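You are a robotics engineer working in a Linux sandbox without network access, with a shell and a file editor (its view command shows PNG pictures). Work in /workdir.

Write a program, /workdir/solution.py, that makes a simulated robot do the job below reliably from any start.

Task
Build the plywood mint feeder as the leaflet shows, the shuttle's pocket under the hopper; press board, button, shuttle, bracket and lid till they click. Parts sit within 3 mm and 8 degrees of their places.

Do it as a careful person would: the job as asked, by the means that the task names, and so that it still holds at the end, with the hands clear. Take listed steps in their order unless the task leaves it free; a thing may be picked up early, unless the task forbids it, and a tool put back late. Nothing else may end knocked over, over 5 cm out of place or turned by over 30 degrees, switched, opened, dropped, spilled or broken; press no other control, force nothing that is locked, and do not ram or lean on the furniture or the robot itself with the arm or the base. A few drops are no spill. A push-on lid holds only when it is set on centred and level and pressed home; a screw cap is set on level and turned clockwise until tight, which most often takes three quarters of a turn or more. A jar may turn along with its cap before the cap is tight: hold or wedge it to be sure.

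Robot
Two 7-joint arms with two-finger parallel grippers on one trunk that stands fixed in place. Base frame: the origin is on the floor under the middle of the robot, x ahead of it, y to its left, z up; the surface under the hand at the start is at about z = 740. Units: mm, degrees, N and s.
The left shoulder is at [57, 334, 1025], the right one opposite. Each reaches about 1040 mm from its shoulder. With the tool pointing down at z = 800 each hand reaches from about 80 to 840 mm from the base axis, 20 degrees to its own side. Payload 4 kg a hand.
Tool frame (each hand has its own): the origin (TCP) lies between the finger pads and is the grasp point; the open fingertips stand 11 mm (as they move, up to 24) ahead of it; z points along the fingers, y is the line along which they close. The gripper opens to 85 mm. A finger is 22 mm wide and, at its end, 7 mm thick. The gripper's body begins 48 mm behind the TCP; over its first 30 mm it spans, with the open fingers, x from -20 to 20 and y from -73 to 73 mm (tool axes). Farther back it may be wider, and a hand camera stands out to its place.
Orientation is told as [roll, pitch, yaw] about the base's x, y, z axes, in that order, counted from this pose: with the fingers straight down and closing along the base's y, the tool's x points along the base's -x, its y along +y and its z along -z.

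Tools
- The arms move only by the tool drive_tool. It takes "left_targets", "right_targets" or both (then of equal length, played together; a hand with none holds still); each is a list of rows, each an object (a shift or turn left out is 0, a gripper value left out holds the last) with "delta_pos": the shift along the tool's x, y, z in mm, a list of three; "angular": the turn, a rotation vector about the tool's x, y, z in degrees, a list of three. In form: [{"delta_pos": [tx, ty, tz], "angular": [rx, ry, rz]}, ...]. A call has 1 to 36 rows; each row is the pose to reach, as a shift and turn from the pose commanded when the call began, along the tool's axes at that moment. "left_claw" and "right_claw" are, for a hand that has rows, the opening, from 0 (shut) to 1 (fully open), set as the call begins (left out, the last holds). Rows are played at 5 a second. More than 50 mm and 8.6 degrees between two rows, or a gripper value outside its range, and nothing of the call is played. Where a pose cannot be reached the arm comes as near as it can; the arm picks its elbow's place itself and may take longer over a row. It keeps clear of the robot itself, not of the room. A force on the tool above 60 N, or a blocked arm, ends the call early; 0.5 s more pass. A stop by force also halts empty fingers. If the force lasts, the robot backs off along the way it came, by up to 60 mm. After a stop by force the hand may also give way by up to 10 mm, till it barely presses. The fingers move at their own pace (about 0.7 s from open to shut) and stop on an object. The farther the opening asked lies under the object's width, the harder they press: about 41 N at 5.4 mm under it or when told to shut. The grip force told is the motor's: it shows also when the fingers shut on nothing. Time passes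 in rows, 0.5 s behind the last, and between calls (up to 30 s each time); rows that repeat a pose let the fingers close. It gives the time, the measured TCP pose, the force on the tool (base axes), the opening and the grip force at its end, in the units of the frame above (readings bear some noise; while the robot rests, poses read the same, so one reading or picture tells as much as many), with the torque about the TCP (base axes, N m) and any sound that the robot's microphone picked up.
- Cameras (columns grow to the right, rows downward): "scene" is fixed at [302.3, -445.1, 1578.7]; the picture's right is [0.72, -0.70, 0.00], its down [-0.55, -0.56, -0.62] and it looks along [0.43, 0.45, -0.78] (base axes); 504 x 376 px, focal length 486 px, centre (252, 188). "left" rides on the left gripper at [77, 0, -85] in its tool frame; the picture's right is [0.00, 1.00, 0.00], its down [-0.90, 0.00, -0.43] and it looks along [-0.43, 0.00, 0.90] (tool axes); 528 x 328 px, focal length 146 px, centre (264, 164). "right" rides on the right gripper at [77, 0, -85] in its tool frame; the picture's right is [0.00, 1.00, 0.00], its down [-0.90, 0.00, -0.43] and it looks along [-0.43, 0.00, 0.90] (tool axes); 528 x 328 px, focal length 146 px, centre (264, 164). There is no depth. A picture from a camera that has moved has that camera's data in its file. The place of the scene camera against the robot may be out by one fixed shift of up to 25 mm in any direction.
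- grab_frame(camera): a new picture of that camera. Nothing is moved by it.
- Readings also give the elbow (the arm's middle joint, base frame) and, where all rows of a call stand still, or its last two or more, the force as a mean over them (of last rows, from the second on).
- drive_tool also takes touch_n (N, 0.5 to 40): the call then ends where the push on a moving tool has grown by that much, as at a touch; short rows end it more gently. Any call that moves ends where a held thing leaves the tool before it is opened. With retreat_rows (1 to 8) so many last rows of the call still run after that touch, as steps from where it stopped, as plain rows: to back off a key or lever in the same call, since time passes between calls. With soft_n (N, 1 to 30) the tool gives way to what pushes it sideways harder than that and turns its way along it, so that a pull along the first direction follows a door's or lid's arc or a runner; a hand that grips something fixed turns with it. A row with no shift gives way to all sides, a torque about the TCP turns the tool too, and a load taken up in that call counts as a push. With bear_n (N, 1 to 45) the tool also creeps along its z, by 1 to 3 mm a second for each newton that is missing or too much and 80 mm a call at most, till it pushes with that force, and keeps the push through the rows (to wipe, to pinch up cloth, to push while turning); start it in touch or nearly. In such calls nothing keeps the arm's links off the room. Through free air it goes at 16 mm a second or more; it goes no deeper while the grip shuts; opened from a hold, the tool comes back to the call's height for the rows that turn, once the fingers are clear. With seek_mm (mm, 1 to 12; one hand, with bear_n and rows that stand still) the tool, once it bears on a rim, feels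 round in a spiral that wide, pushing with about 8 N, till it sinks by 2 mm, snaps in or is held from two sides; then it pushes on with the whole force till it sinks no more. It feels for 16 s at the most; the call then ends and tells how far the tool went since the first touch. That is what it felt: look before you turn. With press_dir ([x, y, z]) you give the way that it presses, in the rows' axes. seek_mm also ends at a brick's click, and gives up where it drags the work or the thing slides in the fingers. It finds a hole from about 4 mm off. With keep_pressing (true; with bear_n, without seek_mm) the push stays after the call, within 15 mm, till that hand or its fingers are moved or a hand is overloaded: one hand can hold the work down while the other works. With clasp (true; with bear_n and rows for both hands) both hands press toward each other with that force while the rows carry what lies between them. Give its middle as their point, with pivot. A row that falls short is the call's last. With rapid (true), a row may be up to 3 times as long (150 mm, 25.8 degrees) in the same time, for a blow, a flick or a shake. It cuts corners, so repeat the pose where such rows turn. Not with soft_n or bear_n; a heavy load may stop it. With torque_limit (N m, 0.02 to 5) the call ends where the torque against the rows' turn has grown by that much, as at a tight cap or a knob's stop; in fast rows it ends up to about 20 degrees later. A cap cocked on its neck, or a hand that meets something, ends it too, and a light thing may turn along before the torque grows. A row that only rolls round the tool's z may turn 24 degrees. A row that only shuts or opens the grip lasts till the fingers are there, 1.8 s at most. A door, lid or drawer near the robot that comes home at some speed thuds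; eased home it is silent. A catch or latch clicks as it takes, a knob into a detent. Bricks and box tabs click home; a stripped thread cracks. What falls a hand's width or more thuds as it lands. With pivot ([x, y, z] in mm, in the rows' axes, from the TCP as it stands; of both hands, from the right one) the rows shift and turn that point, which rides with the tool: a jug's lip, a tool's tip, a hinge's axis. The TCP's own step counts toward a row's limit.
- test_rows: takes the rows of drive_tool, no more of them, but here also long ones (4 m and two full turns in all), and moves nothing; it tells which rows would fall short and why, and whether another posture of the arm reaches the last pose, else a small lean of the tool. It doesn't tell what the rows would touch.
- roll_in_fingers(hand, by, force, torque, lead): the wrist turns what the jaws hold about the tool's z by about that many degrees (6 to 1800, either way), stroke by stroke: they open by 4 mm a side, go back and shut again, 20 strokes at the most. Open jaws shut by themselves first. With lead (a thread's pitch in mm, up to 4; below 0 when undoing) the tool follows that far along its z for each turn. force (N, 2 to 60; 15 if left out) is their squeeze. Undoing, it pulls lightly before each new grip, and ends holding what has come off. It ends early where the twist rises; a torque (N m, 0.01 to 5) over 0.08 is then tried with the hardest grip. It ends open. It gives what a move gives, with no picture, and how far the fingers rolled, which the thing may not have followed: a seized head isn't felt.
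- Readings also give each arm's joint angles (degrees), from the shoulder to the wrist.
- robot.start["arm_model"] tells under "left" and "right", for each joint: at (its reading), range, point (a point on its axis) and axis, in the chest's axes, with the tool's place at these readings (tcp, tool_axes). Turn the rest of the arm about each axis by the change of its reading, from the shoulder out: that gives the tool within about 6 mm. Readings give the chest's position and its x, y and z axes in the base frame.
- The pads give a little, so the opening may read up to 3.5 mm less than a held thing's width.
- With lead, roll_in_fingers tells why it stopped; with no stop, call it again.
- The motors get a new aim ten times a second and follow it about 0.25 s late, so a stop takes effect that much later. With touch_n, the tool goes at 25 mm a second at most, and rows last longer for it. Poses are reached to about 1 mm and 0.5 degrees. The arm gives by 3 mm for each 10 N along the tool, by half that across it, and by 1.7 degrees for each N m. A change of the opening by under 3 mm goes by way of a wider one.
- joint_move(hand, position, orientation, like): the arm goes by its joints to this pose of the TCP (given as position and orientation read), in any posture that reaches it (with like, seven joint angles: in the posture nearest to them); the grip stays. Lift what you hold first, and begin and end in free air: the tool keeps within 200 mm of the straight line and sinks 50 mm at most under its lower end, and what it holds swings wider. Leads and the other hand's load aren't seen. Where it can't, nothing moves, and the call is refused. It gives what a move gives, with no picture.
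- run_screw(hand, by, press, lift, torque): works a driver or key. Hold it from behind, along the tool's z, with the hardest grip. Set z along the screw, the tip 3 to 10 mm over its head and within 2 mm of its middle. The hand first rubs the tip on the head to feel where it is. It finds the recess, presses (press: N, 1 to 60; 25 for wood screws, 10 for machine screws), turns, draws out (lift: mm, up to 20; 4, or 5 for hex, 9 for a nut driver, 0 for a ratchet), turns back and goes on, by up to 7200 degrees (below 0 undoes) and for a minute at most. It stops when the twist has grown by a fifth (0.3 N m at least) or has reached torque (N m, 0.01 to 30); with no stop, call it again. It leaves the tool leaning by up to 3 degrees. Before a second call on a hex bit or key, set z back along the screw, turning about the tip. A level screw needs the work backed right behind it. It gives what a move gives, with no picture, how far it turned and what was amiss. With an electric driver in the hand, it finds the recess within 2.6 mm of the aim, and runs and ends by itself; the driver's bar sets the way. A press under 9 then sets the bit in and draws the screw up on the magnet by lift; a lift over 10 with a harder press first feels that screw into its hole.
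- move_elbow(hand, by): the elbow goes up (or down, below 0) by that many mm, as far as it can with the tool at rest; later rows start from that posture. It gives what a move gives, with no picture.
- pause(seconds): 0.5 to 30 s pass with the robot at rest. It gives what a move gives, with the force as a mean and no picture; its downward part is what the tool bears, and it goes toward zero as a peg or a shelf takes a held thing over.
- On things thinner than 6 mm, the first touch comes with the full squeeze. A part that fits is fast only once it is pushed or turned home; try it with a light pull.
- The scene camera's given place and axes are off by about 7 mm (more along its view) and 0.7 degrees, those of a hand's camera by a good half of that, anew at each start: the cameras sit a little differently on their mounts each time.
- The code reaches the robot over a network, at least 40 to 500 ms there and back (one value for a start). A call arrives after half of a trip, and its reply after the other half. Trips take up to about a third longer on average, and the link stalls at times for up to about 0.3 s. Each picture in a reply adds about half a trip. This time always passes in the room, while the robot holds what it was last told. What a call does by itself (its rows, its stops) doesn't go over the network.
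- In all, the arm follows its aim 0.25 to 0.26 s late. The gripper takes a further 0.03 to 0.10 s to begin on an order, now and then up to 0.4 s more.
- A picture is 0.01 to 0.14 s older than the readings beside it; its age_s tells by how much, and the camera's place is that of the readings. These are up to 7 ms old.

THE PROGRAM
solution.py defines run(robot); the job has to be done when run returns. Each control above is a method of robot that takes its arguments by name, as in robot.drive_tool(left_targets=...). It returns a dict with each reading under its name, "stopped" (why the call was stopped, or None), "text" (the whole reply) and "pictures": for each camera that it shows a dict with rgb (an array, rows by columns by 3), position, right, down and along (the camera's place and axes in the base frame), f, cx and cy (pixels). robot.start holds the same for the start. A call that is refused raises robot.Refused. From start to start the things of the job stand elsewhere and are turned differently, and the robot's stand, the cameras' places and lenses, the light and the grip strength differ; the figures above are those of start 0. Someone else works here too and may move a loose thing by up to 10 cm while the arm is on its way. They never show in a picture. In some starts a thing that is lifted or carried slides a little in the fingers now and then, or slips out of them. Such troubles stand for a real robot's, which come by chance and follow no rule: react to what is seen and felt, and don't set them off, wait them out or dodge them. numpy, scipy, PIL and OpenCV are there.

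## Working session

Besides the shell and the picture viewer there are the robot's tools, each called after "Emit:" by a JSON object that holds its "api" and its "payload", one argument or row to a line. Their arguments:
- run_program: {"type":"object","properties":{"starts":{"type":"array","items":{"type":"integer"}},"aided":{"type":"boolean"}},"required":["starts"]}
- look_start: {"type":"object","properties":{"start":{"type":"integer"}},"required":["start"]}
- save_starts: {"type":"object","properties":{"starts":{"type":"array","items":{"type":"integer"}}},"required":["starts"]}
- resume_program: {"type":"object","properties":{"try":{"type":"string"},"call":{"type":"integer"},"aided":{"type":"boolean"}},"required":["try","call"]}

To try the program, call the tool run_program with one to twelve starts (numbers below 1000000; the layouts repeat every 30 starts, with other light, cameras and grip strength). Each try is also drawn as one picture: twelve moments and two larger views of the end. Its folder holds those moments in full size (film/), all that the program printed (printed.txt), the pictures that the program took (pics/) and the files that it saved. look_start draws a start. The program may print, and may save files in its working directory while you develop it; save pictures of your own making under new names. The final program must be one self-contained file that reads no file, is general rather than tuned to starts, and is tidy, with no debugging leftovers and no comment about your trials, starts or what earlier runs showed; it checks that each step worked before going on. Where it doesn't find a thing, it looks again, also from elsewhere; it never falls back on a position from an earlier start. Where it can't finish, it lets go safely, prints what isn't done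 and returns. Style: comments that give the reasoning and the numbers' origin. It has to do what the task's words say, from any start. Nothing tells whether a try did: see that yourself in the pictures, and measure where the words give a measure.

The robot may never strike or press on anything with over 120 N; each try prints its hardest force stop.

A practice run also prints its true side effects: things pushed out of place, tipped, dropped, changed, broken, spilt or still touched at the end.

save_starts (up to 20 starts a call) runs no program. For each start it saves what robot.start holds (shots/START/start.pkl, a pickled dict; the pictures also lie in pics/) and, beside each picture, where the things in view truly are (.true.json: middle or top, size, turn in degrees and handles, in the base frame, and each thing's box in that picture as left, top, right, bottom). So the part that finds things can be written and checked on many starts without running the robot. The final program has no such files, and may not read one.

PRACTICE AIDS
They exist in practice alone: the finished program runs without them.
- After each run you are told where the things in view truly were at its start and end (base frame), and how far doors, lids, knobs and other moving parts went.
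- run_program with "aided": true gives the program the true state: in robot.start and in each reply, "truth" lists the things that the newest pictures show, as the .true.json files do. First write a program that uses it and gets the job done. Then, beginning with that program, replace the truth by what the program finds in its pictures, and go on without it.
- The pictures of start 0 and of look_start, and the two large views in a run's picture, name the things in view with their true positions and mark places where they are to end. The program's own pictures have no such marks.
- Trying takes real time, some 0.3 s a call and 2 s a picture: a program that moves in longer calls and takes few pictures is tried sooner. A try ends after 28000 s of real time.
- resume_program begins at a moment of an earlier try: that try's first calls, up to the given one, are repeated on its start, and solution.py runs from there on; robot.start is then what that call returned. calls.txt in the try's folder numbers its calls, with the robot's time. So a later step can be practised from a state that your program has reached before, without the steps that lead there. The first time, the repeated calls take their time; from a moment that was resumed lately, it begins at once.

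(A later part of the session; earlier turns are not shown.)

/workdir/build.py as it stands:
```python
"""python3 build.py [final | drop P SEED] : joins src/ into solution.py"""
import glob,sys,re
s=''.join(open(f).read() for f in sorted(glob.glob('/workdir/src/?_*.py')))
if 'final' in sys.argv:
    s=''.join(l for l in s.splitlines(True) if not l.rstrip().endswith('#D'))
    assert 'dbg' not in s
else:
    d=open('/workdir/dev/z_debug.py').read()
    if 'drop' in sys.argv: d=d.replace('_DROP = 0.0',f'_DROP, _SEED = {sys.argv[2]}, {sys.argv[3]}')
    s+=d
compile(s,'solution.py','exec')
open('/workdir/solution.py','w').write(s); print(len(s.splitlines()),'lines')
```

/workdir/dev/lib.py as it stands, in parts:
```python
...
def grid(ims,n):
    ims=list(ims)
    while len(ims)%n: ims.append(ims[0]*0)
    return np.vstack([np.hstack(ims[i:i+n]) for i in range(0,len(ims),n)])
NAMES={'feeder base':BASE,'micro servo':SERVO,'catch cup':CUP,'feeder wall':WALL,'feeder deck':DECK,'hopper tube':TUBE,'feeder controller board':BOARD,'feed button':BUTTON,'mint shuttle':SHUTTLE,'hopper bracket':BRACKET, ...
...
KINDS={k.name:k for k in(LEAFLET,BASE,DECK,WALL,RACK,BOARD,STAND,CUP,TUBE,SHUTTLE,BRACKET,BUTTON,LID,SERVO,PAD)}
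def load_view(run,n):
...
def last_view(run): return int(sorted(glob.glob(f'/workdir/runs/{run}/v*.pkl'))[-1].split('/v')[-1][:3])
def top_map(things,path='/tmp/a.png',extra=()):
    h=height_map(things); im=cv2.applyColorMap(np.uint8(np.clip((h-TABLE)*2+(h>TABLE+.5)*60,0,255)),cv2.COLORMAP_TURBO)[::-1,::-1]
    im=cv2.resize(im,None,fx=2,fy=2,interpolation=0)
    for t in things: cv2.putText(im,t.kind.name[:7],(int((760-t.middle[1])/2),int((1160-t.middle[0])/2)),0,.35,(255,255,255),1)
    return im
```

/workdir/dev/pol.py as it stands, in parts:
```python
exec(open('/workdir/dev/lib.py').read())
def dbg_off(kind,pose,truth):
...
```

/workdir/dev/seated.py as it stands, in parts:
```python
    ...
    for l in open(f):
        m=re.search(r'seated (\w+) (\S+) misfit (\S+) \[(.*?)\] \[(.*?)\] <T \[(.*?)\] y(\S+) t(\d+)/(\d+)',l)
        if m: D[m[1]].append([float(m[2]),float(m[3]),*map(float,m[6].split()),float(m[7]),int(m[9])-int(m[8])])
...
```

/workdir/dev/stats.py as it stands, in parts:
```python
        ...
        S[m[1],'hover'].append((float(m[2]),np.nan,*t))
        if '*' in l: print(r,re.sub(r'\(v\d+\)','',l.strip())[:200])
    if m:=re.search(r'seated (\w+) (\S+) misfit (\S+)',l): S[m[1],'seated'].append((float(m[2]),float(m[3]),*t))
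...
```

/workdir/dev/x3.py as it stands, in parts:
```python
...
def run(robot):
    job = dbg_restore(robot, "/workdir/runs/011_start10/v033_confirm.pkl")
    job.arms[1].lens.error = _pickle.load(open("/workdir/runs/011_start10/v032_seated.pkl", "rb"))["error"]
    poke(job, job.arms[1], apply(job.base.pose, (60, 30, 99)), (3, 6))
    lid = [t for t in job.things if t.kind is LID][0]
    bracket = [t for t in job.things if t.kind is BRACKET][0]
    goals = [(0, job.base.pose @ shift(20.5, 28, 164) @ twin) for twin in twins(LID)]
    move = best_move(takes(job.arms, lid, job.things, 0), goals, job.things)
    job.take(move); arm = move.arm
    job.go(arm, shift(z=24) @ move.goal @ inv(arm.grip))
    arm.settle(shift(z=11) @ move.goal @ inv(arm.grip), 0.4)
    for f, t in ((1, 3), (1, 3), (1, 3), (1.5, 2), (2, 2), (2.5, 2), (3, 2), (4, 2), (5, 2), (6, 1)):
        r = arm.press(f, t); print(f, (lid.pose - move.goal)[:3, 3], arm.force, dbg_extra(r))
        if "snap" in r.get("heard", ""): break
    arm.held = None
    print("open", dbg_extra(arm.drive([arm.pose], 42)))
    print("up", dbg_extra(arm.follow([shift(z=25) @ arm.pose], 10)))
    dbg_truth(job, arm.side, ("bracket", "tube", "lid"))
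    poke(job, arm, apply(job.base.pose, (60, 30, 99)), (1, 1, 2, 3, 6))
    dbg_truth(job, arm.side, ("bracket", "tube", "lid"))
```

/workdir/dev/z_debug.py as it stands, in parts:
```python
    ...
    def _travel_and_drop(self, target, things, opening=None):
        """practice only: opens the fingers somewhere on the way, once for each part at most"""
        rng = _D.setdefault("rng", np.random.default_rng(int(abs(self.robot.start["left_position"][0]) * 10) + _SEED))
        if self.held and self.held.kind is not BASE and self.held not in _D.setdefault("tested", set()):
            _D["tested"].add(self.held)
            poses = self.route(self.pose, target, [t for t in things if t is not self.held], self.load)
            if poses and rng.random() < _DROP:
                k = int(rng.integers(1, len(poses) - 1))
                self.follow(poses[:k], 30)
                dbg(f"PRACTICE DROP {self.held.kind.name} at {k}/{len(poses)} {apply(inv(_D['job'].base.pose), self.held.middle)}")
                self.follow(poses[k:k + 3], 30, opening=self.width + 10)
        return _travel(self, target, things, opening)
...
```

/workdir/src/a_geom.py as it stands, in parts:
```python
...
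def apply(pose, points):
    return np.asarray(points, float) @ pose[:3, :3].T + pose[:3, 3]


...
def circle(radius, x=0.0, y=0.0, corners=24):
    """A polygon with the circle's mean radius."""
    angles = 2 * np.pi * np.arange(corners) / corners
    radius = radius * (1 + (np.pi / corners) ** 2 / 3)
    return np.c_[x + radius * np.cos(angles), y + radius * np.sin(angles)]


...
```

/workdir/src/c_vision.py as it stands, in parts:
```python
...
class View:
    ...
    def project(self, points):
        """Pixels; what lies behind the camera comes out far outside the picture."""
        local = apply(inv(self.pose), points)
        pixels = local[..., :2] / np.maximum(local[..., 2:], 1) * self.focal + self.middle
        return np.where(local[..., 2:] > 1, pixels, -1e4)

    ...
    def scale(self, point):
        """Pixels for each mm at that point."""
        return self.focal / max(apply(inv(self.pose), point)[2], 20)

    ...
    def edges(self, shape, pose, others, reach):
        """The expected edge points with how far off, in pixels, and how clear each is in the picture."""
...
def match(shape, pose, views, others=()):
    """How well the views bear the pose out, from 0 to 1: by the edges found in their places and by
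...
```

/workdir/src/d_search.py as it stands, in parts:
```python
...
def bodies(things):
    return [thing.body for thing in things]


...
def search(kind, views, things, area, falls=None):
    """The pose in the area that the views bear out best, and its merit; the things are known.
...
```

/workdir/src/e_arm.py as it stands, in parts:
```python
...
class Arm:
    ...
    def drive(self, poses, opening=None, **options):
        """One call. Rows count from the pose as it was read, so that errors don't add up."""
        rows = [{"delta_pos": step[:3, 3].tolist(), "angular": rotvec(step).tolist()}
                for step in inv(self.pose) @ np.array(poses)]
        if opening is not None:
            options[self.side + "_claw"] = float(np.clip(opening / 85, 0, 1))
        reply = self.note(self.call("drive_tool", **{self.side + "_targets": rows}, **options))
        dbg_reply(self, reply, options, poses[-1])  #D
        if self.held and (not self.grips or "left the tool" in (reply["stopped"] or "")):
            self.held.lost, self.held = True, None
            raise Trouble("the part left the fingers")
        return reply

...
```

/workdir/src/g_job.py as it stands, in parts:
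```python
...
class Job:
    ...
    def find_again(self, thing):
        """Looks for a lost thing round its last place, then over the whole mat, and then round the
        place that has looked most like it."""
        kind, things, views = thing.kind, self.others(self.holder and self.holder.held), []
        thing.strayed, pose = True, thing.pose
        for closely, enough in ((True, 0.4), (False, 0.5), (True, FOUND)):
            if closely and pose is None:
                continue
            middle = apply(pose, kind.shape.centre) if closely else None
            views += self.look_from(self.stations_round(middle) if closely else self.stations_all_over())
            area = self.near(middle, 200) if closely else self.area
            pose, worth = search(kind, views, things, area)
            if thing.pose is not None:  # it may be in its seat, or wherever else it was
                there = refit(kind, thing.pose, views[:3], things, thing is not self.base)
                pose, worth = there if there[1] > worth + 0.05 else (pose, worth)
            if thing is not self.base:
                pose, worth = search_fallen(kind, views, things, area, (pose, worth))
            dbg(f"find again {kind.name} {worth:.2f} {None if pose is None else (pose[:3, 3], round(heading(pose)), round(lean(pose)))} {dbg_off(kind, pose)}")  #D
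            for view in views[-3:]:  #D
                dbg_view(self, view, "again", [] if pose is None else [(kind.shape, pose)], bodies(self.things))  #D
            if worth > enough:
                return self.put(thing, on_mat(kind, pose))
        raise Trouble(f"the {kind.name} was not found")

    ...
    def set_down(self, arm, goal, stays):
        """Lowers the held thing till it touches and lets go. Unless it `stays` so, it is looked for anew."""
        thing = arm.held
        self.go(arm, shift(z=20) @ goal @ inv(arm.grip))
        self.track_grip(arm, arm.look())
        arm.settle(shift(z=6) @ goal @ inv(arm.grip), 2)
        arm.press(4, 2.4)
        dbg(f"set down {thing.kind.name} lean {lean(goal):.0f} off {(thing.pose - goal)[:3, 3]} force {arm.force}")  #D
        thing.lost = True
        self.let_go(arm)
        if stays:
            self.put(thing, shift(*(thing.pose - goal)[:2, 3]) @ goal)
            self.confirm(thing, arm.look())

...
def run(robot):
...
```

```bash
cd /workdir && cp -r src dev/src_022b && python3 build.py drop 0.45 1; cat > dev/ev.py <<'EOF'
import sys,glob,re
# ev.py run [starts]: troubles and final state in short
for f in sorted(glob.glob(f'/workdir/runs/{sys.argv[1]}_*/log.txt')):
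    s=f.split('start')[1].split('/')[0]
    if sys.argv[2:] and s not in sys.argv[2:]: continue
    out=[]; bad=[]
    for l in open(f):
        v=re.match(r'(?:\(v(\d+)\))*',l); l=re.sub(r'\(v\d+\)','',l).strip(); t=re.match(r'\[(\d+)/(\d+)\]',l)
        if not t: continue
        b=l[t.end():].strip()
        if b.startswith('PRACTICE DROP'): out.append(f"\n  [{t[1]}] DROP {b.split()[2]} {b[b.index('['):]}")
        elif b.startswith('TROUBLE') and 'left the' not in b: out.append(f"!{b[8:60]}!")
        elif b.startswith('TROUBLE') and not (out and 'DROP' in out[-1]): out.append(f"\n  [{t[1]}] slip")
        elif b.startswith('find again'):
            m=re.search(r'<T \[(.*?)\] y(\S+) (\S+)>',b); e=sum(float(x)**2 for x in m[1].split())**.5 if m else -1
            out.append(f"f:{b.split()[2]} {b.split()[3]} e{e:.0f} {m[3] if m else ''};")
        elif b.startswith('take') and (len(out) and ('f:' in out[-1] or 'down' in out[-1] or '!' in out[-1])): p=b.split(); out.append(f"take {p[1]} {p[4]} p{p[6]};")
        elif b.startswith('set down') and 'base' not in b: out.append(f"down {b.split()[4]};")
        elif b.startswith('OUT OF'): out.append(b[:60])
        elif b.startswith('FINAL') and 'base' not in b:
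            m=re.search(r'<T \[(.*?)\] y(\S+) t(\d+)',b)
            if not m: bad.append(b[6:]+'?'); continue
            d=[float(x) for x in m[1].split()]; d[2]-={'button':1.5,'servo':1}.get(b.split()[1],0); e=sum(x*x for x in d)**.5
            if 'False' in b or e>2.2 or abs(float(m[2]))>5 or int(m[3])>2: bad.append(b[6:])
    print(f"== {s} BAD: {bad}" if bad else f"== {s} ok",' '.join(out))
EOF
python3 dev/ev.py 022 | cut -c1-420
```

```text
2230 lines
== 0 ok down 0; take servo 0/0 p0.0; down 0; take lid 0/0 p0.0;
== 1 ok down 0; take deck 0/0 p0.0;
== 14 ok !the deck is not where it was! f:deck 0.92 e1 t0/0; take deck 0/0 p0.0; down 9; take bracket 0/9 p0.0; down 0; take tube 0/0 p0.0; 
  [620] slip f:tube 0.88 e1 t0/0; take tube 0/0 p0.0;
== 15 ok 
  [450] slip f:tube 0.85 e1 t0/0; take tube 0/0 p0.0;
== 16 ok down 0; take servo 0/0 p0.0; !the shuttle is not where it was! f:shuttle 0.81 e0 t0/0; take shuttle 15/15 p0.0;
== 18 ok 
  [203] slip f:cup 0.56 e2 t0/9; take servo 15/15 p0.0; down 0; take deck 15/15 p0.0;
== 2 BAD: ['lid False <T [ 139.   111.7 -159.4] y0 t167/0>'] 
  [289] slip f:wall 0.91 e1 t90/90; take wall 0/1 p0.0; 
  [387] slip f:wall 0.94 e1 t90/90; take wall 105/16 p1.5; down 90; take wall 105/15 p1.5; down 90; take wall 105/15 p1.5; down 90; take wall 105/15 p1.5; down 90; take wall 105/16 p1.5; down 90; take wall 45/45 p1.5; 
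  [576] slip f:deck 0.47 e32 t21/14; !the deck is not where it was! f:deck 0.45 e16 t21/4; take deck 15/15 p0.0; !the base is not where it was! f:base 0.10 e3 t0/0; f:base 0.19 e1 t0/0; 
  [818] slip f:base 0.48 e1 t0/0; f:deck 0.93 e1 t8/8; take deck 9/15 p5.7; down 0; take deck 0/0 p0.0; 
  [902] slip f:deck 0.94 e1 t0/0; take deck 0/0 p0.0; !the lid is not where it was! f:lid 0.75 e4 t167/0; !the lid lies the other way round! !the lid lies the other way round! !the lid lies the other way round! !the lid lies the other way round!
== 7 ok 
  [239] slip 
  [240] slip f:wall 0.77 e1 t0/0; take wall 0/1 p0.0; 
  [342] slip f:deck 0.91 e0 t0/0; take deck 0/0 p1.5;
```

Emit:
{"api": "run_program", "payload": {
  "starts": [3,4,5,6,8,9,10,19],
  "aided": true
}}

```text
start 3: the program ran to its end; ended at 1434 s after 540 calls; force stops 0; side effects: none; picture: runs/023_start3/film.png
truly, at the start (base frame, mm): feeder base middle [694.0, -130.0, 769.0], turned 90.0 degrees; micro servo middle [572.0, -189.0, 757.0], turned 43.0 degrees; catch cup middle [462.0, -23.0, 755.0], turned -109.0 degrees; feeder wall middle [700.0, 195.0, 783.0], turned -90.0 degrees; feeder wall middle [700.0, 140.0, 783.0], turned -90.0 degrees; feeder deck middle [685.0, -406.0, 759.0], turned 96.0 degrees; hopper tube middle [804.0, -270.0, 782.0], turned 144.0 degrees; feeder controller board middle [732.0, 71.0, 745.0], turned 104.0 degrees; feed button middle [611.0, -316.0, 751.0], turned -158.0 degrees; mint shuttle middle [550.0, -3.0, 749.0], turned 168.0 degrees; hopper bracket middle [476.0, -149.0, 748.0], turned -101.0 degrees; hopper lid middle [811.0, 9.0, 746.0], turned -152.0 degrees
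truly, at the end (base frame, mm): feeder base middle [422.0, 99.0, 769.0], turned -180.0 degrees; micro servo middle [416.0, 46.0, 807.0], turned -179.0 degrees; catch cup middle [453.0, 76.0, 770.0], turned -80.0 degrees; feeder wall middle [346.0, 65.0, 783.0], turned 0.0 degrees; feeder deck middle [422.0, 66.0, 820.0], turned -180.0 degrees; hopper tube middle [400.0, 70.0, 870.0], turned -167.0 degrees; feeder controller board middle [460.0, 135.0, 764.0], turned -180.0 degrees; mint shuttle middle [402.0, 51.0, 829.0], turned -179.0 degrees; hopper bracket middle [387.0, 70.0, 829.0], turned -179.0 degrees; hopper lid middle [400.0, 70.0, 910.0], turned -152.0 degrees
Trying again: the part left the fingers.
Trying again: the board is not where it was.
Trying again: the board lies the other way round.
Trying again: the part left the fingers.
Trying again: the part left the fingers.
Trying again: the part left the fingers.
Trying again: the part left the fingers.
Trying again: the bracket is not where it was.
Trying again: the part left the fingers.
Trying again: the part left the fingers.
The feeder is built.

start 4: the program ran to its end; ended at 602 s after 299 calls; force stops 0; side effects: none; picture: runs/023_start4/film.png
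truly, at the start (base frame, mm): feeder base middle [643.0, 30.0, 769.0], turned -93.0 degrees; micro servo middle [686.0, 410.0, 757.0], turned 17.0 degrees; catch cup middle [497.0, 134.0, 755.0], turned 17.0 degrees; feeder wall middle [650.0, 345.0, 783.0], turned -90.0 degrees; feeder wall middle [650.0, 290.0, 783.0], turned -90.0 degrees; feeder deck middle [630.0, -205.0, 759.0], turned -90.0 degrees; hopper tube middle [624.0, -342.0, 782.0], turned 149.0 degrees; feeder controller board middle [442.0, 37.0, 745.0], turned 24.0 degrees; feed button middle [488.0, -317.0, 751.0], turned -129.0 degrees; mint shuttle middle [435.0, -194.0, 749.0], turned 32.0 degrees; hopper bracket middle [807.0, -331.0, 748.0], turned 118.0 degrees; hopper lid middle [755.0, -136.0, 746.0], turned 75.0 degrees
truly, at the end (base frame, mm): feeder base middle [580.0, 0.0, 769.0], turned -90.0 degrees; catch cup middle [603.0, 32.0, 770.0], turned -23.0 degrees; feeder wall middle [614.0, -75.0, 783.0], turned -90.0 degrees; feeder wall middle [614.0, 77.0, 783.0], turned -90.0 degrees; feeder deck middle [614.0, 0.0, 820.0], turned -90.0 degrees; hopper tube middle [624.0, -342.0, 782.0], turned 149.0 degrees; feeder controller board middle [544.0, 39.0, 764.0], turned -90.0 degrees; feed button middle [545.0, -52.0, 768.0], turned -98.0 degrees; mint shuttle middle [627.0, -13.0, 831.0], turned -90.0 degrees; hopper bracket middle [807.0, -331.0, 748.0], turned 118.0 degrees; hopper lid middle [755.0, -136.0, 746.0], turned 75.0 degrees; yellow banana plug middle [492.0, -645.0, 746.0], turned -90.0 degrees
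Trying again: the part left the fingers.
Trying again: the part left the fingers.
Trying again: the part left the fingers.
Trying again: there is no way to take the shuttle.
Trying again: there is no way to take the shuttle.
Trying again: there is no way to take the shuttle.
Trying again: there is no way to take the shuttle.
Giving up: there is no way to take the shuttle.
Not put in: shuttle, bracket, tube, lid

start 5: the program ran to its end; ended at 1153 s after 503 calls; force stops 0; side effects: none; picture: runs/023_start5/film.png
truly, at the start (base frame, mm): feeder base middle [405.0, -81.0, 769.0], turned -172.0 degrees; micro servo middle [657.0, 149.0, 757.0], turned 91.0 degrees; catch cup middle [533.0, 77.0, 755.0], turned 64.0 degrees; feeder wall middle [600.0, 195.0, 783.0], turned -90.0 degrees; feeder wall middle [600.0, 140.0, 783.0], turned -90.0 degrees; feeder deck middle [633.0, -84.0, 747.0], turned -1.0 degrees; hopper tube middle [759.0, -370.0, 782.0], turned 25.0 degrees; feeder controller board middle [383.0, 86.0, 745.0], turned -127.0 degrees; feed button middle [642.0, -224.0, 751.0], turned 133.0 degrees; mint shuttle middle [395.0, -377.0, 749.0], turned -20.0 degrees; hopper bracket middle [472.0, -238.0, 748.0], turned 38.0 degrees; hopper lid middle [332.0, -258.0, 746.0], turned -5.0 degrees
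truly, at the end (base frame, mm): feeder base middle [405.0, -81.0, 769.0], turned -172.0 degrees; catch cup middle [438.0, -99.0, 770.0], turned 41.0 degrees; feeder wall middle [485.0, -103.0, 783.0], turned -172.0 degrees; feeder wall middle [334.0, -125.0, 783.0], turned 8.0 degrees; feeder deck middle [410.0, -114.0, 820.0], turned -172.0 degrees; hopper tube middle [388.0, -112.0, 870.0], turned 36.0 degrees; feeder controller board middle [438.0, -40.0, 764.0], turned -172.0 degrees; feed button middle [348.0, -52.0, 768.0], turned 162.0 degrees; mint shuttle middle [391.0, -131.0, 829.0], turned -171.0 degrees; hopper bracket middle [374.0, -114.0, 829.0], turned -171.0 degrees; hopper lid middle [388.0, -112.0, 910.0], turned 23.0 degrees
Trying again: the part left the fingers.
Trying again: the part left the fingers.
Trying again: the part left the fingers.
Trying again: the part left the fingers.
Trying again: the part left the fingers.
Trying again: the tube is not where it was.
Trying again: the part left the fingers.
The feeder is built.

start 6: the program ran to its end; ended at 1374 s after 454 calls; force stops 0; side effects: none; picture: runs/023_start6/film.png
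truly, at the start (base frame, mm): feeder base middle [643.0, -169.0, 769.0], turned -14.0 degrees; micro servo middle [781.0, 87.0, 757.0], turned -83.0 degrees; catch cup middle [705.0, 41.0, 755.0], turned -121.0 degrees; feeder wall middle [700.0, 195.0, 783.0], turned -90.0 degrees; feeder wall middle [700.0, 140.0, 783.0], turned -90.0 degrees; feeder deck middle [720.0, -468.0, 754.0], turned 105.0 degrees; hopper tube middle [813.0, -475.0, 782.0], turned 77.0 degrees; feeder controller board middle [576.0, 6.0, 745.0], turned 66.0 degrees; feed button middle [480.0, -83.0, 751.0], turned -16.0 degrees; mint shuttle middle [553.0, -414.0, 749.0], turned 125.0 degrees; hopper bracket middle [514.0, -313.0, 748.0], turned 59.0 degrees; hopper lid middle [471.0, -223.0, 746.0], turned -52.0 degrees
truly, at the end (base frame, mm): feeder base middle [422.0, 41.0, 769.0], turned 0.0 degrees; catch cup middle [391.0, 62.0, 770.0], turned -149.0 degrees; feeder wall middle [498.0, 76.0, 783.0], turned 1.0 degrees; feeder wall middle [346.0, 74.0, 783.0], turned -180.0 degrees; feeder deck middle [422.0, 75.0, 820.0], turned 1.0 degrees; hopper tube middle [813.0, -475.0, 782.0], turned 77.0 degrees; feeder controller board middle [383.0, 5.0, 764.0], turned 0.0 degrees; feed button middle [474.0, 5.0, 768.0], turned -1.0 degrees; mint shuttle middle [441.0, 89.0, 829.0], turned 0.0 degrees; hopper bracket middle [448.0, 44.0, 763.0], turned 48.0 degrees; hopper lid middle [471.0, -223.0, 746.0], turned -52.0 degrees
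Trying again: the part left the fingers.
Trying again: the part left the fingers.
Trying again: the part left the fingers.
Trying again: the part left the fingers.
Trying again: the part left the fingers.
Trying again: the bracket is not where it was.
Trying again: the bracket is not where it was.
Trying again: the fingers did not get round the bracket.
Trying again: the fingers did not close on the bracket.
Trying again: there is no way to take the bracket.
Trying again: there is no way to take the bracket.
Trying again: there is no way to take the bracket.
Trying again: there is no way to take the bracket.
Giving up: there is no way to take the bracket.
Not put in: bracket, tube, lid

start 8: the program ran to its end; ended at 857 s after 389 calls; force stops 0; side effects: none; picture: runs/023_start8/film.png
truly, at the start (base frame, mm): feeder base middle [657.0, -7.0, 769.0], turned 26.0 degrees; micro servo middle [396.0, -119.0, 757.0], turned -129.0 degrees; catch cup middle [695.0, 146.0, 755.0], turned -73.0 degrees; feeder wall middle [600.0, 345.0, 783.0], turned -90.0 degrees; feeder wall middle [600.0, 290.0, 783.0], turned -90.0 degrees; feeder deck middle [582.0, -280.0, 756.0], turned -91.0 degrees; hopper tube middle [479.0, -1.0, 782.0], turned -7.0 degrees; feeder controller board middle [481.0, 261.0, 745.0], turned 39.0 degrees; feed button middle [578.0, 154.0, 751.0], turned 112.0 degrees; mint shuttle middle [700.0, -263.0, 749.0], turned 15.0 degrees; hopper bracket middle [304.0, -161.0, 748.0], turned -36.0 degrees; hopper lid middle [459.0, 98.0, 746.0], turned 49.0 degrees
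truly, at the end (base frame, mm): feeder base middle [361.0, 140.0, 769.0], turned -120.0 degrees; feeder wall middle [429.0, 189.0, 783.0], turned -120.0 degrees; yellow banana plug middle [442.0, -645.0, 746.0], turned -90.0 degrees
Trying again: the part left the fingers.
Trying again: the part left the fingers.
Trying again: the part left the fingers.
The feeder is built.

start 9: the program ran to its end; ended at 1186 s after 532 calls; force stops 0; side effects: none; picture: runs/023_start9/film.png
truly, at the start (base frame, mm): feeder base middle [589.0, -98.0, 769.0], turned -96.0 degrees; micro servo middle [589.0, 57.0, 757.0], turned 100.0 degrees; catch cup middle [392.0, -20.0, 755.0], turned -151.0 degrees; feeder wall middle [650.0, 195.0, 783.0], turned -90.0 degrees; feeder wall middle [650.0, 140.0, 783.0], turned -90.0 degrees; feeder deck middle [618.0, -395.0, 759.0], turned -89.0 degrees; hopper tube middle [647.0, 50.0, 782.0], turned -87.0 degrees; feeder controller board middle [770.0, 10.0, 745.0], turned -6.0 degrees; feed button middle [673.0, -245.0, 751.0], turned 178.0 degrees; mint shuttle middle [845.0, -474.0, 749.0], turned -17.0 degrees; hopper bracket middle [472.0, -258.0, 748.0], turned -24.0 degrees; hopper lid middle [726.0, -308.0, 746.0], turned -30.0 degrees
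truly, at the end (base frame, mm): feeder base middle [501.0, 0.0, 769.0], turned -90.0 degrees; catch cup middle [523.0, 31.0, 770.0], turned -167.0 degrees; feeder wall middle [534.0, 77.0, 783.0], turned -90.0 degrees; feeder wall middle [535.0, -75.0, 783.0], turned -90.0 degrees; feeder deck middle [535.0, 1.0, 820.0], turned -90.0 degrees; hopper tube middle [531.0, -21.0, 870.0], turned -103.0 degrees; feeder controller board middle [464.0, 39.0, 764.0], turned -90.0 degrees; feed button middle [465.0, -52.0, 768.0], turned -89.0 degrees; mint shuttle middle [549.0, -19.0, 829.0], turned -89.0 degrees; hopper bracket middle [531.0, -34.0, 829.0], turned -89.0 degrees; hopper lid middle [531.0, -21.0, 910.0], turned 0.0 degrees
Trying again: the part left the fingers.
Trying again: the part left the fingers.
Trying again: the part left the fingers.
Trying again: the part left the fingers.
Trying again: the part left the fingers.
Trying again: the part left the fingers.
Trying again: the part left the fingers.
Trying again: the shuttle does not look right in its place.
Trying again: the part left the fingers.
The feeder is built.

start 10: the program ran to its end; ended at 663 s after 233 calls; force stops 0; side effects: none; picture: runs/023_start10/film.png
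truly, at the start (base frame, mm): feeder base middle [759.0, -35.0, 769.0], turned 89.0 degrees; micro servo middle [623.0, 95.0, 757.0], turned 173.0 degrees; catch cup middle [747.0, 310.0, 755.0], turned 137.0 degrees; feeder wall middle [700.0, 245.0, 783.0], turned -90.0 degrees; feeder wall middle [700.0, 190.0, 783.0], turned -90.0 degrees; feeder deck middle [684.0, -345.0, 759.0], turned 99.0 degrees; hopper tube middle [526.0, -210.0, 782.0], turned -81.0 degrees; feeder controller board middle [603.0, -131.0, 745.0], turned -130.0 degrees; feed button middle [511.0, -149.0, 751.0], turned 112.0 degrees; mint shuttle middle [593.0, -305.0, 749.0], turned 6.0 degrees; hopper bracket middle [731.0, -185.0, 748.0], turned -77.0 degrees; hopper lid middle [655.0, 148.0, 746.0], turned -10.0 degrees
truly, at the end (base frame, mm): feeder base middle [500.0, 20.0, 769.0], turned 120.0 degrees; micro servo middle [623.0, 95.0, 757.0], turned 173.0 degrees; catch cup middle [711.0, 214.0, 770.0], turned 125.0 degrees; feeder wall middle [700.0, 251.0, 783.0], turned -90.0 degrees; feeder wall middle [700.0, 186.0, 783.0], turned -90.0 degrees; feeder deck middle [684.0, -345.0, 759.0], turned 99.0 degrees; hopper tube middle [526.0, -210.0, 782.0], turned -81.0 degrees; feeder controller board middle [551.0, 5.0, 764.0], turned 120.0 degrees; feed button middle [505.0, 83.0, 768.0], turned 127.0 degrees; mint shuttle middle [593.0, -305.0, 749.0], turned 6.0 degrees; hopper bracket middle [731.0, -185.0, 748.0], turned -77.0 degrees; hopper lid middle [655.0, 148.0, 746.0], turned -10.0 degrees; yellow banana plug middle [542.0, -745.0, 746.0], turned -90.0 degrees
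Trying again: the part left the fingers.
Trying again: the part left the fingers.
Trying again: the fingers did not close on the cup.
Trying again: the fingers did not close on the cup.
Trying again: the fingers did not close on the cup.
Trying again: the fingers did not close on the cup.
Giving up: the fingers did not close on the cup.
Not put in: cup, servo, wall, wall, deck, shuttle, bracket, tube, lid

start 19: the program ran to its end; ended at 348 s after 153 calls; force stops 0; side effects: none; picture: runs/023_start19/film.png
truly, at the start (base frame, mm): feeder base middle [592.0, -61.0, 769.0], turned 89.0 degrees; micro servo middle [718.0, -50.0, 757.0], turned 172.0 degrees; catch cup middle [377.0, -87.0, 755.0], turned -150.0 degrees; feeder wall middle [600.0, 245.0, 783.0], turned -90.0 degrees; feeder wall middle [600.0, 190.0, 783.0], turned -90.0 degrees; feeder deck middle [578.0, -373.0, 757.0], turned -88.0 degrees; hopper tube middle [800.0, -357.0, 782.0], turned 97.0 degrees; feeder controller board middle [706.0, 105.0, 745.0], turned 138.0 degrees; feed button middle [384.0, -285.0, 751.0], turned -173.0 degrees; mint shuttle middle [478.0, -241.0, 749.0], turned -42.0 degrees; hopper bracket middle [728.0, -316.0, 748.0], turned 104.0 degrees; hopper lid middle [590.0, 80.0, 746.0], turned 131.0 degrees
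truly, at the end (base frame, mm): feeder base middle [480.0, 0.0, 769.0], turned 120.0 degrees; micro servo middle [475.0, -41.0, 779.0], turned 158.0 degrees; catch cup middle [476.0, -38.0, 770.0], turned -151.0 degrees; feeder wall middle [600.0, 245.0, 783.0], turned -90.0 degrees; feeder wall middle [600.0, 190.0, 783.0], turned -90.0 degrees; feeder deck middle [578.0, -373.0, 757.0], turned -88.0 degrees; hopper tube middle [800.0, -357.0, 782.0], turned 97.0 degrees; feeder controller board middle [530.0, -15.0, 764.0], turned 120.0 degrees; feed button middle [485.0, 63.0, 768.0], turned -173.0 degrees; mint shuttle middle [478.0, -241.0, 749.0], turned -42.0 degrees; hopper bracket middle [728.0, -316.0, 748.0], turned 104.0 degrees; hopper lid middle [590.0, 80.0, 746.0], turned 131.0 degrees; yellow banana plug middle [442.0, -745.0, 746.0], turned -90.0 degrees
Trying again: the part left the fingers.
Trying again: there is no way to take the servo.
Trying again: there is no way to take the servo.
Trying again: there is no way to take the servo.
Trying again: there is no way to take the servo.
Giving up: there is no way to take the servo.
Not put in: servo, wall, wall, deck, shuttle, bracket, tube, lid
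```

```bash
cd /workdir; python3 dev/ev.py 023 | sed "s/'[a-z]* False [^']*', //g" | cut -c1-520
```

```text
== 10 BAD: ['lid False <T [  10.5 -227.7 -163.4] y0 t0/0>'] 
  [163] DROP board [-134.8  -20.8   40.2] f:board 0.50 e1 t0/0; take board 25/25 p4.8; down 0; take board 0/0 p0.0; 
  [359] DROP cup [  82.  -250.1  118.2] f:cup 0.43 e7 t0/81; take cup 73/18 p4.9; !the fingers did not close on the cup! f:cup 0.51 e9 t0/57; take cup 72/12 p6.1; !the fingers did not close on the cup! f:cup 0.54 e10 t0/57; take cup 72/14 p5.0; !the fingers did not close on the cup! f:cup 0.49 e10 t0/57; take cup 57/10 p5.2; !the fingers did not close on the cup! f:cup 0.53 e8 t0/68; take cup 68/0 p3.8;
== 19 BAD: ['lid False <T [  -8.4 -164.9 -163.4] y0 t0/0>'] 
  [243] DROP servo [-28.    7.1  96. ] f:servo 0.41 e9 t55/88; !there is no way to take the servo! !there is no way to take the servo! !there is no way to take the servo! !there is no way to take the servo!
== 3 ok 
  [184] DROP board [-259.1 -159.7  108.4] f:board 0.45 e5 t180/157; !the board is not where it was! f:board 0.60 e2 t180/179; !the board lies the other way round! take board 135/45 p0.0; down 70; f:board 0.67 e0 t0/0; take board 0/0 p0.0; 
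  [479] DROP cup [-30.3  22.4  85.3] f:cup 0.70 e2 t0/11; take cup 0/0 p0.0; 
  [644] DROP wall [-76.2  34.3  73.4] f:wall 0.79 e1 t15/15; take wall 0/15 p0.0; 
  [751] DROP wall [-141.2  -10.4   78.6] f:wall 0.94 e2 t90/90; take wall 30/59 p1.5; 
  [957] DROP bracket [ -1.3 104.6 120.3] f:bracket 0.78 e1 t90/90; !the bracket is not where it was! f:bracket 0.69 e0 t90/89; take bracket 61/30 p3.9; down 9; take bracket 0/9 p0.0; 
  [1189] DROP tube [-199.   218.4  100.5] f:tube 0.74 e1 t0/0; take tube 0/0 p0.0; 
  [1274] DROP lid [-308.7  132.7   26.2] f:lid 0.86 e1 t0/0; take lid 15/15 p0.0;
== 4 BAD: ['lid False <T [ 116.2  144.5 -163.4] y0 t0/0>'] 
  [210] DROP cup [-117.8  -65.3   62.7] f:cup 0.73 e1 t82/82; take cup 45/35 p0.0; down 0; take cup 0/0 p0.0; 
  [389] DROP wall [-120.8   49.6  139.4] f:wall 0.76 e1 t0/0; take wall 15/14 p0.0; 
  [518] DROP shuttle [ 19.5  47.7 115.3] f:shuttle 0.80 e35 t7/12; !there is no way to take the shuttle! !there is no way to take the shuttle! !there is no way to take the shuttle! !there is no way to take the shuttle!
== 5 BAD: ['servo True?'] 
  [134] DROP board [ -16.4 -111.8   48.1] f:board 0.77 e0 t0/0; take board 15/15 p1.5; 
  [240] DROP button [-82.2  68.9  49.4] f:button 0.75 e1 t0/3; take button 0/3 p0.0; 
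  [382] DROP servo [-82.5 -24.1  95.3] f:servo 0.62 e1 t103/104; take servo 80/27 p4.8; down 30; f:servo 0.61 e1 t90/92; take servo 60/31 p1.5; down 0; take servo 0/0 p0.0; 
  [627] DROP wall [-84.4 -88.   90. ] f:wall 0.74 e1 t90/90; take wall 60/30 p0.0; 
  [842] DROP tube [-60.9 107.2 141.8] f:tube 0.56 e47 t90/92; take tube 60/33 p0.0; down 0; !the tube is not where it was! f:tube 0.87 e2 t90/87; take tube 45/43 p0.0; down 0; take tube 0/0 p0.0; 
  [1032] DROP lid [ 22.3  28.6 197.4] f:lid 0.77 e0 t0/3;
== 6 BAD: ['servo True?', 'lid False <T [  25.5 -294.9 -163.4] y0 t0/0>'] 
  [283] DROP cup [225.5   4.1  36.3] f:cup 0.82 e1 t0/0; take cup 0/0 p0.0; 
  [399] DROP wall [142.2 107.1  74.6] f:wall 0.93 e1 t90/90; take wall 0/0 p0.0; down 90; take wall 45/46 p1.5; 
  [595] DROP deck [ 113.1 -172.3   74.7] f:deck 0.89 e1 t0/0; take deck 0/0 p0.0; 
  [709] DROP shuttle [ 109.8 -397.3   49.9] f:shuttle 0.82 e1 t0/0; take shuttle 15/15 p0.0; 
  [794] DROP bracket [ 39.    0.3 118.9] f:bracket 0.59 e17 t90/89; !the bracket is not where it was! f:bracket 0.48 e19 t90/89; !the bracket is not where it was! f:bracket 0.48 e20 t90/89; take bracket 89/0 p4.0; !the fingers did not get round the bracket! f:bracket 0.50 e15 t90/90; take bracket 83/15 p4.3; !the fingers did not close on the bracket! f:bracket 0.42 e1 t8/173; !there is no way to take the bracket! !there is no way to take the bracket! !there is no way to take the bracket! !there is no way to take th
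== 8 ok 
  [150] DROP board [-108.4    7.2   45.7] f:board 0.69 e1 t22/25; take board 25/0 p5.2; down 0; take board 15/15 p0.0; 
  [582] DROP tube [ 39.2  90.  161.5] f:tube 0.64 e1 t101/101; take tube 60/39 p0.0; down 0; take tube 0/0 p0.0; 
  [721] DROP lid [ 21.7  30.9 197.7] f:lid 0.75 e1 t0/4;
== 9 ok 
  [167] DROP board [-11.3 247.2  26.3] f:board 0.76 e1 t0/0; take board 15/15 p0.0; 
  [250] DROP button [148.3  68.7  36.2] f:button 0.76 e1 t54/58; take button 15/38 p0.0; 
  [348] DROP cup [  18.8 -108.8   64.2] f:cup 0.78 e0 t0/0; take cup 0/0 p0.0; 
  [457] DROP servo [-51.7  85.1  52.5] f:servo 0.46 e1 t0/0; take servo 15/15 p1.5; 
  [578] DROP wall [-75.8  34.4  75.3] f:wall 0.83 e0 t15/15; take wall 15/1 p0.0; 
  [703] DROP wall [75.6 33.6 73.5] f:wall 0.85 e0 t0/0; take deck 0/0 p0.0; 
  [803] DROP shuttle [476.8 343.   30.2] f:shuttle 0.73 e1 t0/0; take shuttle 15/15 p0.0; !the shuttle does not look right in its place! f:shuttle 0.75 e1 t7/7; take shuttle 0/5 p0.0; 
  [959] DROP bracket [216.1 -20.   34.6] f:bracket 0.54 e1 t8/8; take bracket 15/23 p0.0;
```

```bash
cd /workdir && for s in 10 19 4 6; do echo $s $(ls runs/023_start$s | grep -v 'inspect\|seated\|hover\|taken' | grep pkl | tr '\n' ' ' | sed 's/.pkl//g; s/_again/a/g; s/_confirm/c/g; s/v0//g'); done; cat > dev/zoom.py <<'EOF'
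exec(open('/workdir/dev/lib.py').read())
# zoom.py cols size radius_mm run:view[:x,y,z] ... crops round the fitted pose (or a point), with its edges
cols,size,rad=int(sys.argv[1]),int(sys.argv[2]),float(sys.argv[3]); ims=[]; run=None
for a in sys.argv[4:]:
    p=a.split(':')
    if len(p)>1: run,name,n=p
    else: n=p[0]
    v=load_view(run,int(n)); kind=KINDS[name]
    ts=[t for t in v.truth or [] if NAMES.get(t['name']) is kind]
    pose=v.poses[0] if v.poses else None
    c=apply(pose,kind.shape.centre) if pose is not None else np.array(ts[0]['centre'])
    px=v.project(c); h=int(np.clip(v.scale(c)*rad,16,160)); s=size/(2*h)
    M=np.float32([[s,0,size/2-s*px[0]],[0,s,size/2-s*px[1]]])
    im=cv2.warpAffine(np.clip(v.rgb[:,:,::-1],0,255).astype('u1'),M,(size,size),flags=cv2.INTER_CUBIC)
    if pose is not None:
        P,a_,off,cl=v.edges(kind.shape,pose,bodies([t for t in v.things if t.kind is not kind or t.seat is not None]),2)
        for q,o,k in zip(v.project(P),off,cl): cv2.circle(im,tuple((q*s+M[:,2]).astype(int)),1,(255,255,0) if k*np.exp(-o*o)>.4 else (255,0,255),-1)
    cv2.putText(im,f"{run[4:]} {n}",(3,14),0,.5,(0,255,255),1); ims.append(im)
cv2.imwrite('/tmp/a.png',grid(ims,cols))
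EOF
```

```text
10 01c 04c 05c 07a 08a 09a 13c 16c 17c 22c 27c 29a 30a 31a 32c 33a 34a 35a 36c 37a 38a 39a 40c 41a 42a 43a 44c 45a 46a 47a 48c
19 01c 04c 05c 10c 15c 20c 22a 23a 24a
4 01c 04c 05c 10c 15c 17a 18a 19a 23c 26c 27c 32c 37c 42c 44a 45a 46a 50c 55c 60c 62a 63a 64a
6 01c 04c 05c 10c 15c 17a 18a 19a 20c 25c 30c 32a 33a 34a 38c 43c 46c 47c 53c 55a 56a 57a 61c 66c 68a 69a 70a 71c 76c 78a 79a 80a 84c 85a 86a 87a 91c 92a 93a 94a 98c 99a v100a v101a v105c v106a v107a v108a
```

```bash
cd /workdir && python3 dev/zoom.py 6 240 60 023_start10:cup:29 30 31 32 36 40 023_start19:servo:22 23 24 023_start4:shuttle:62 63 64 023_start6:bracket:78 79 80 84 91 98 99 100 105 106 107 108
```

```text
(no output)
```

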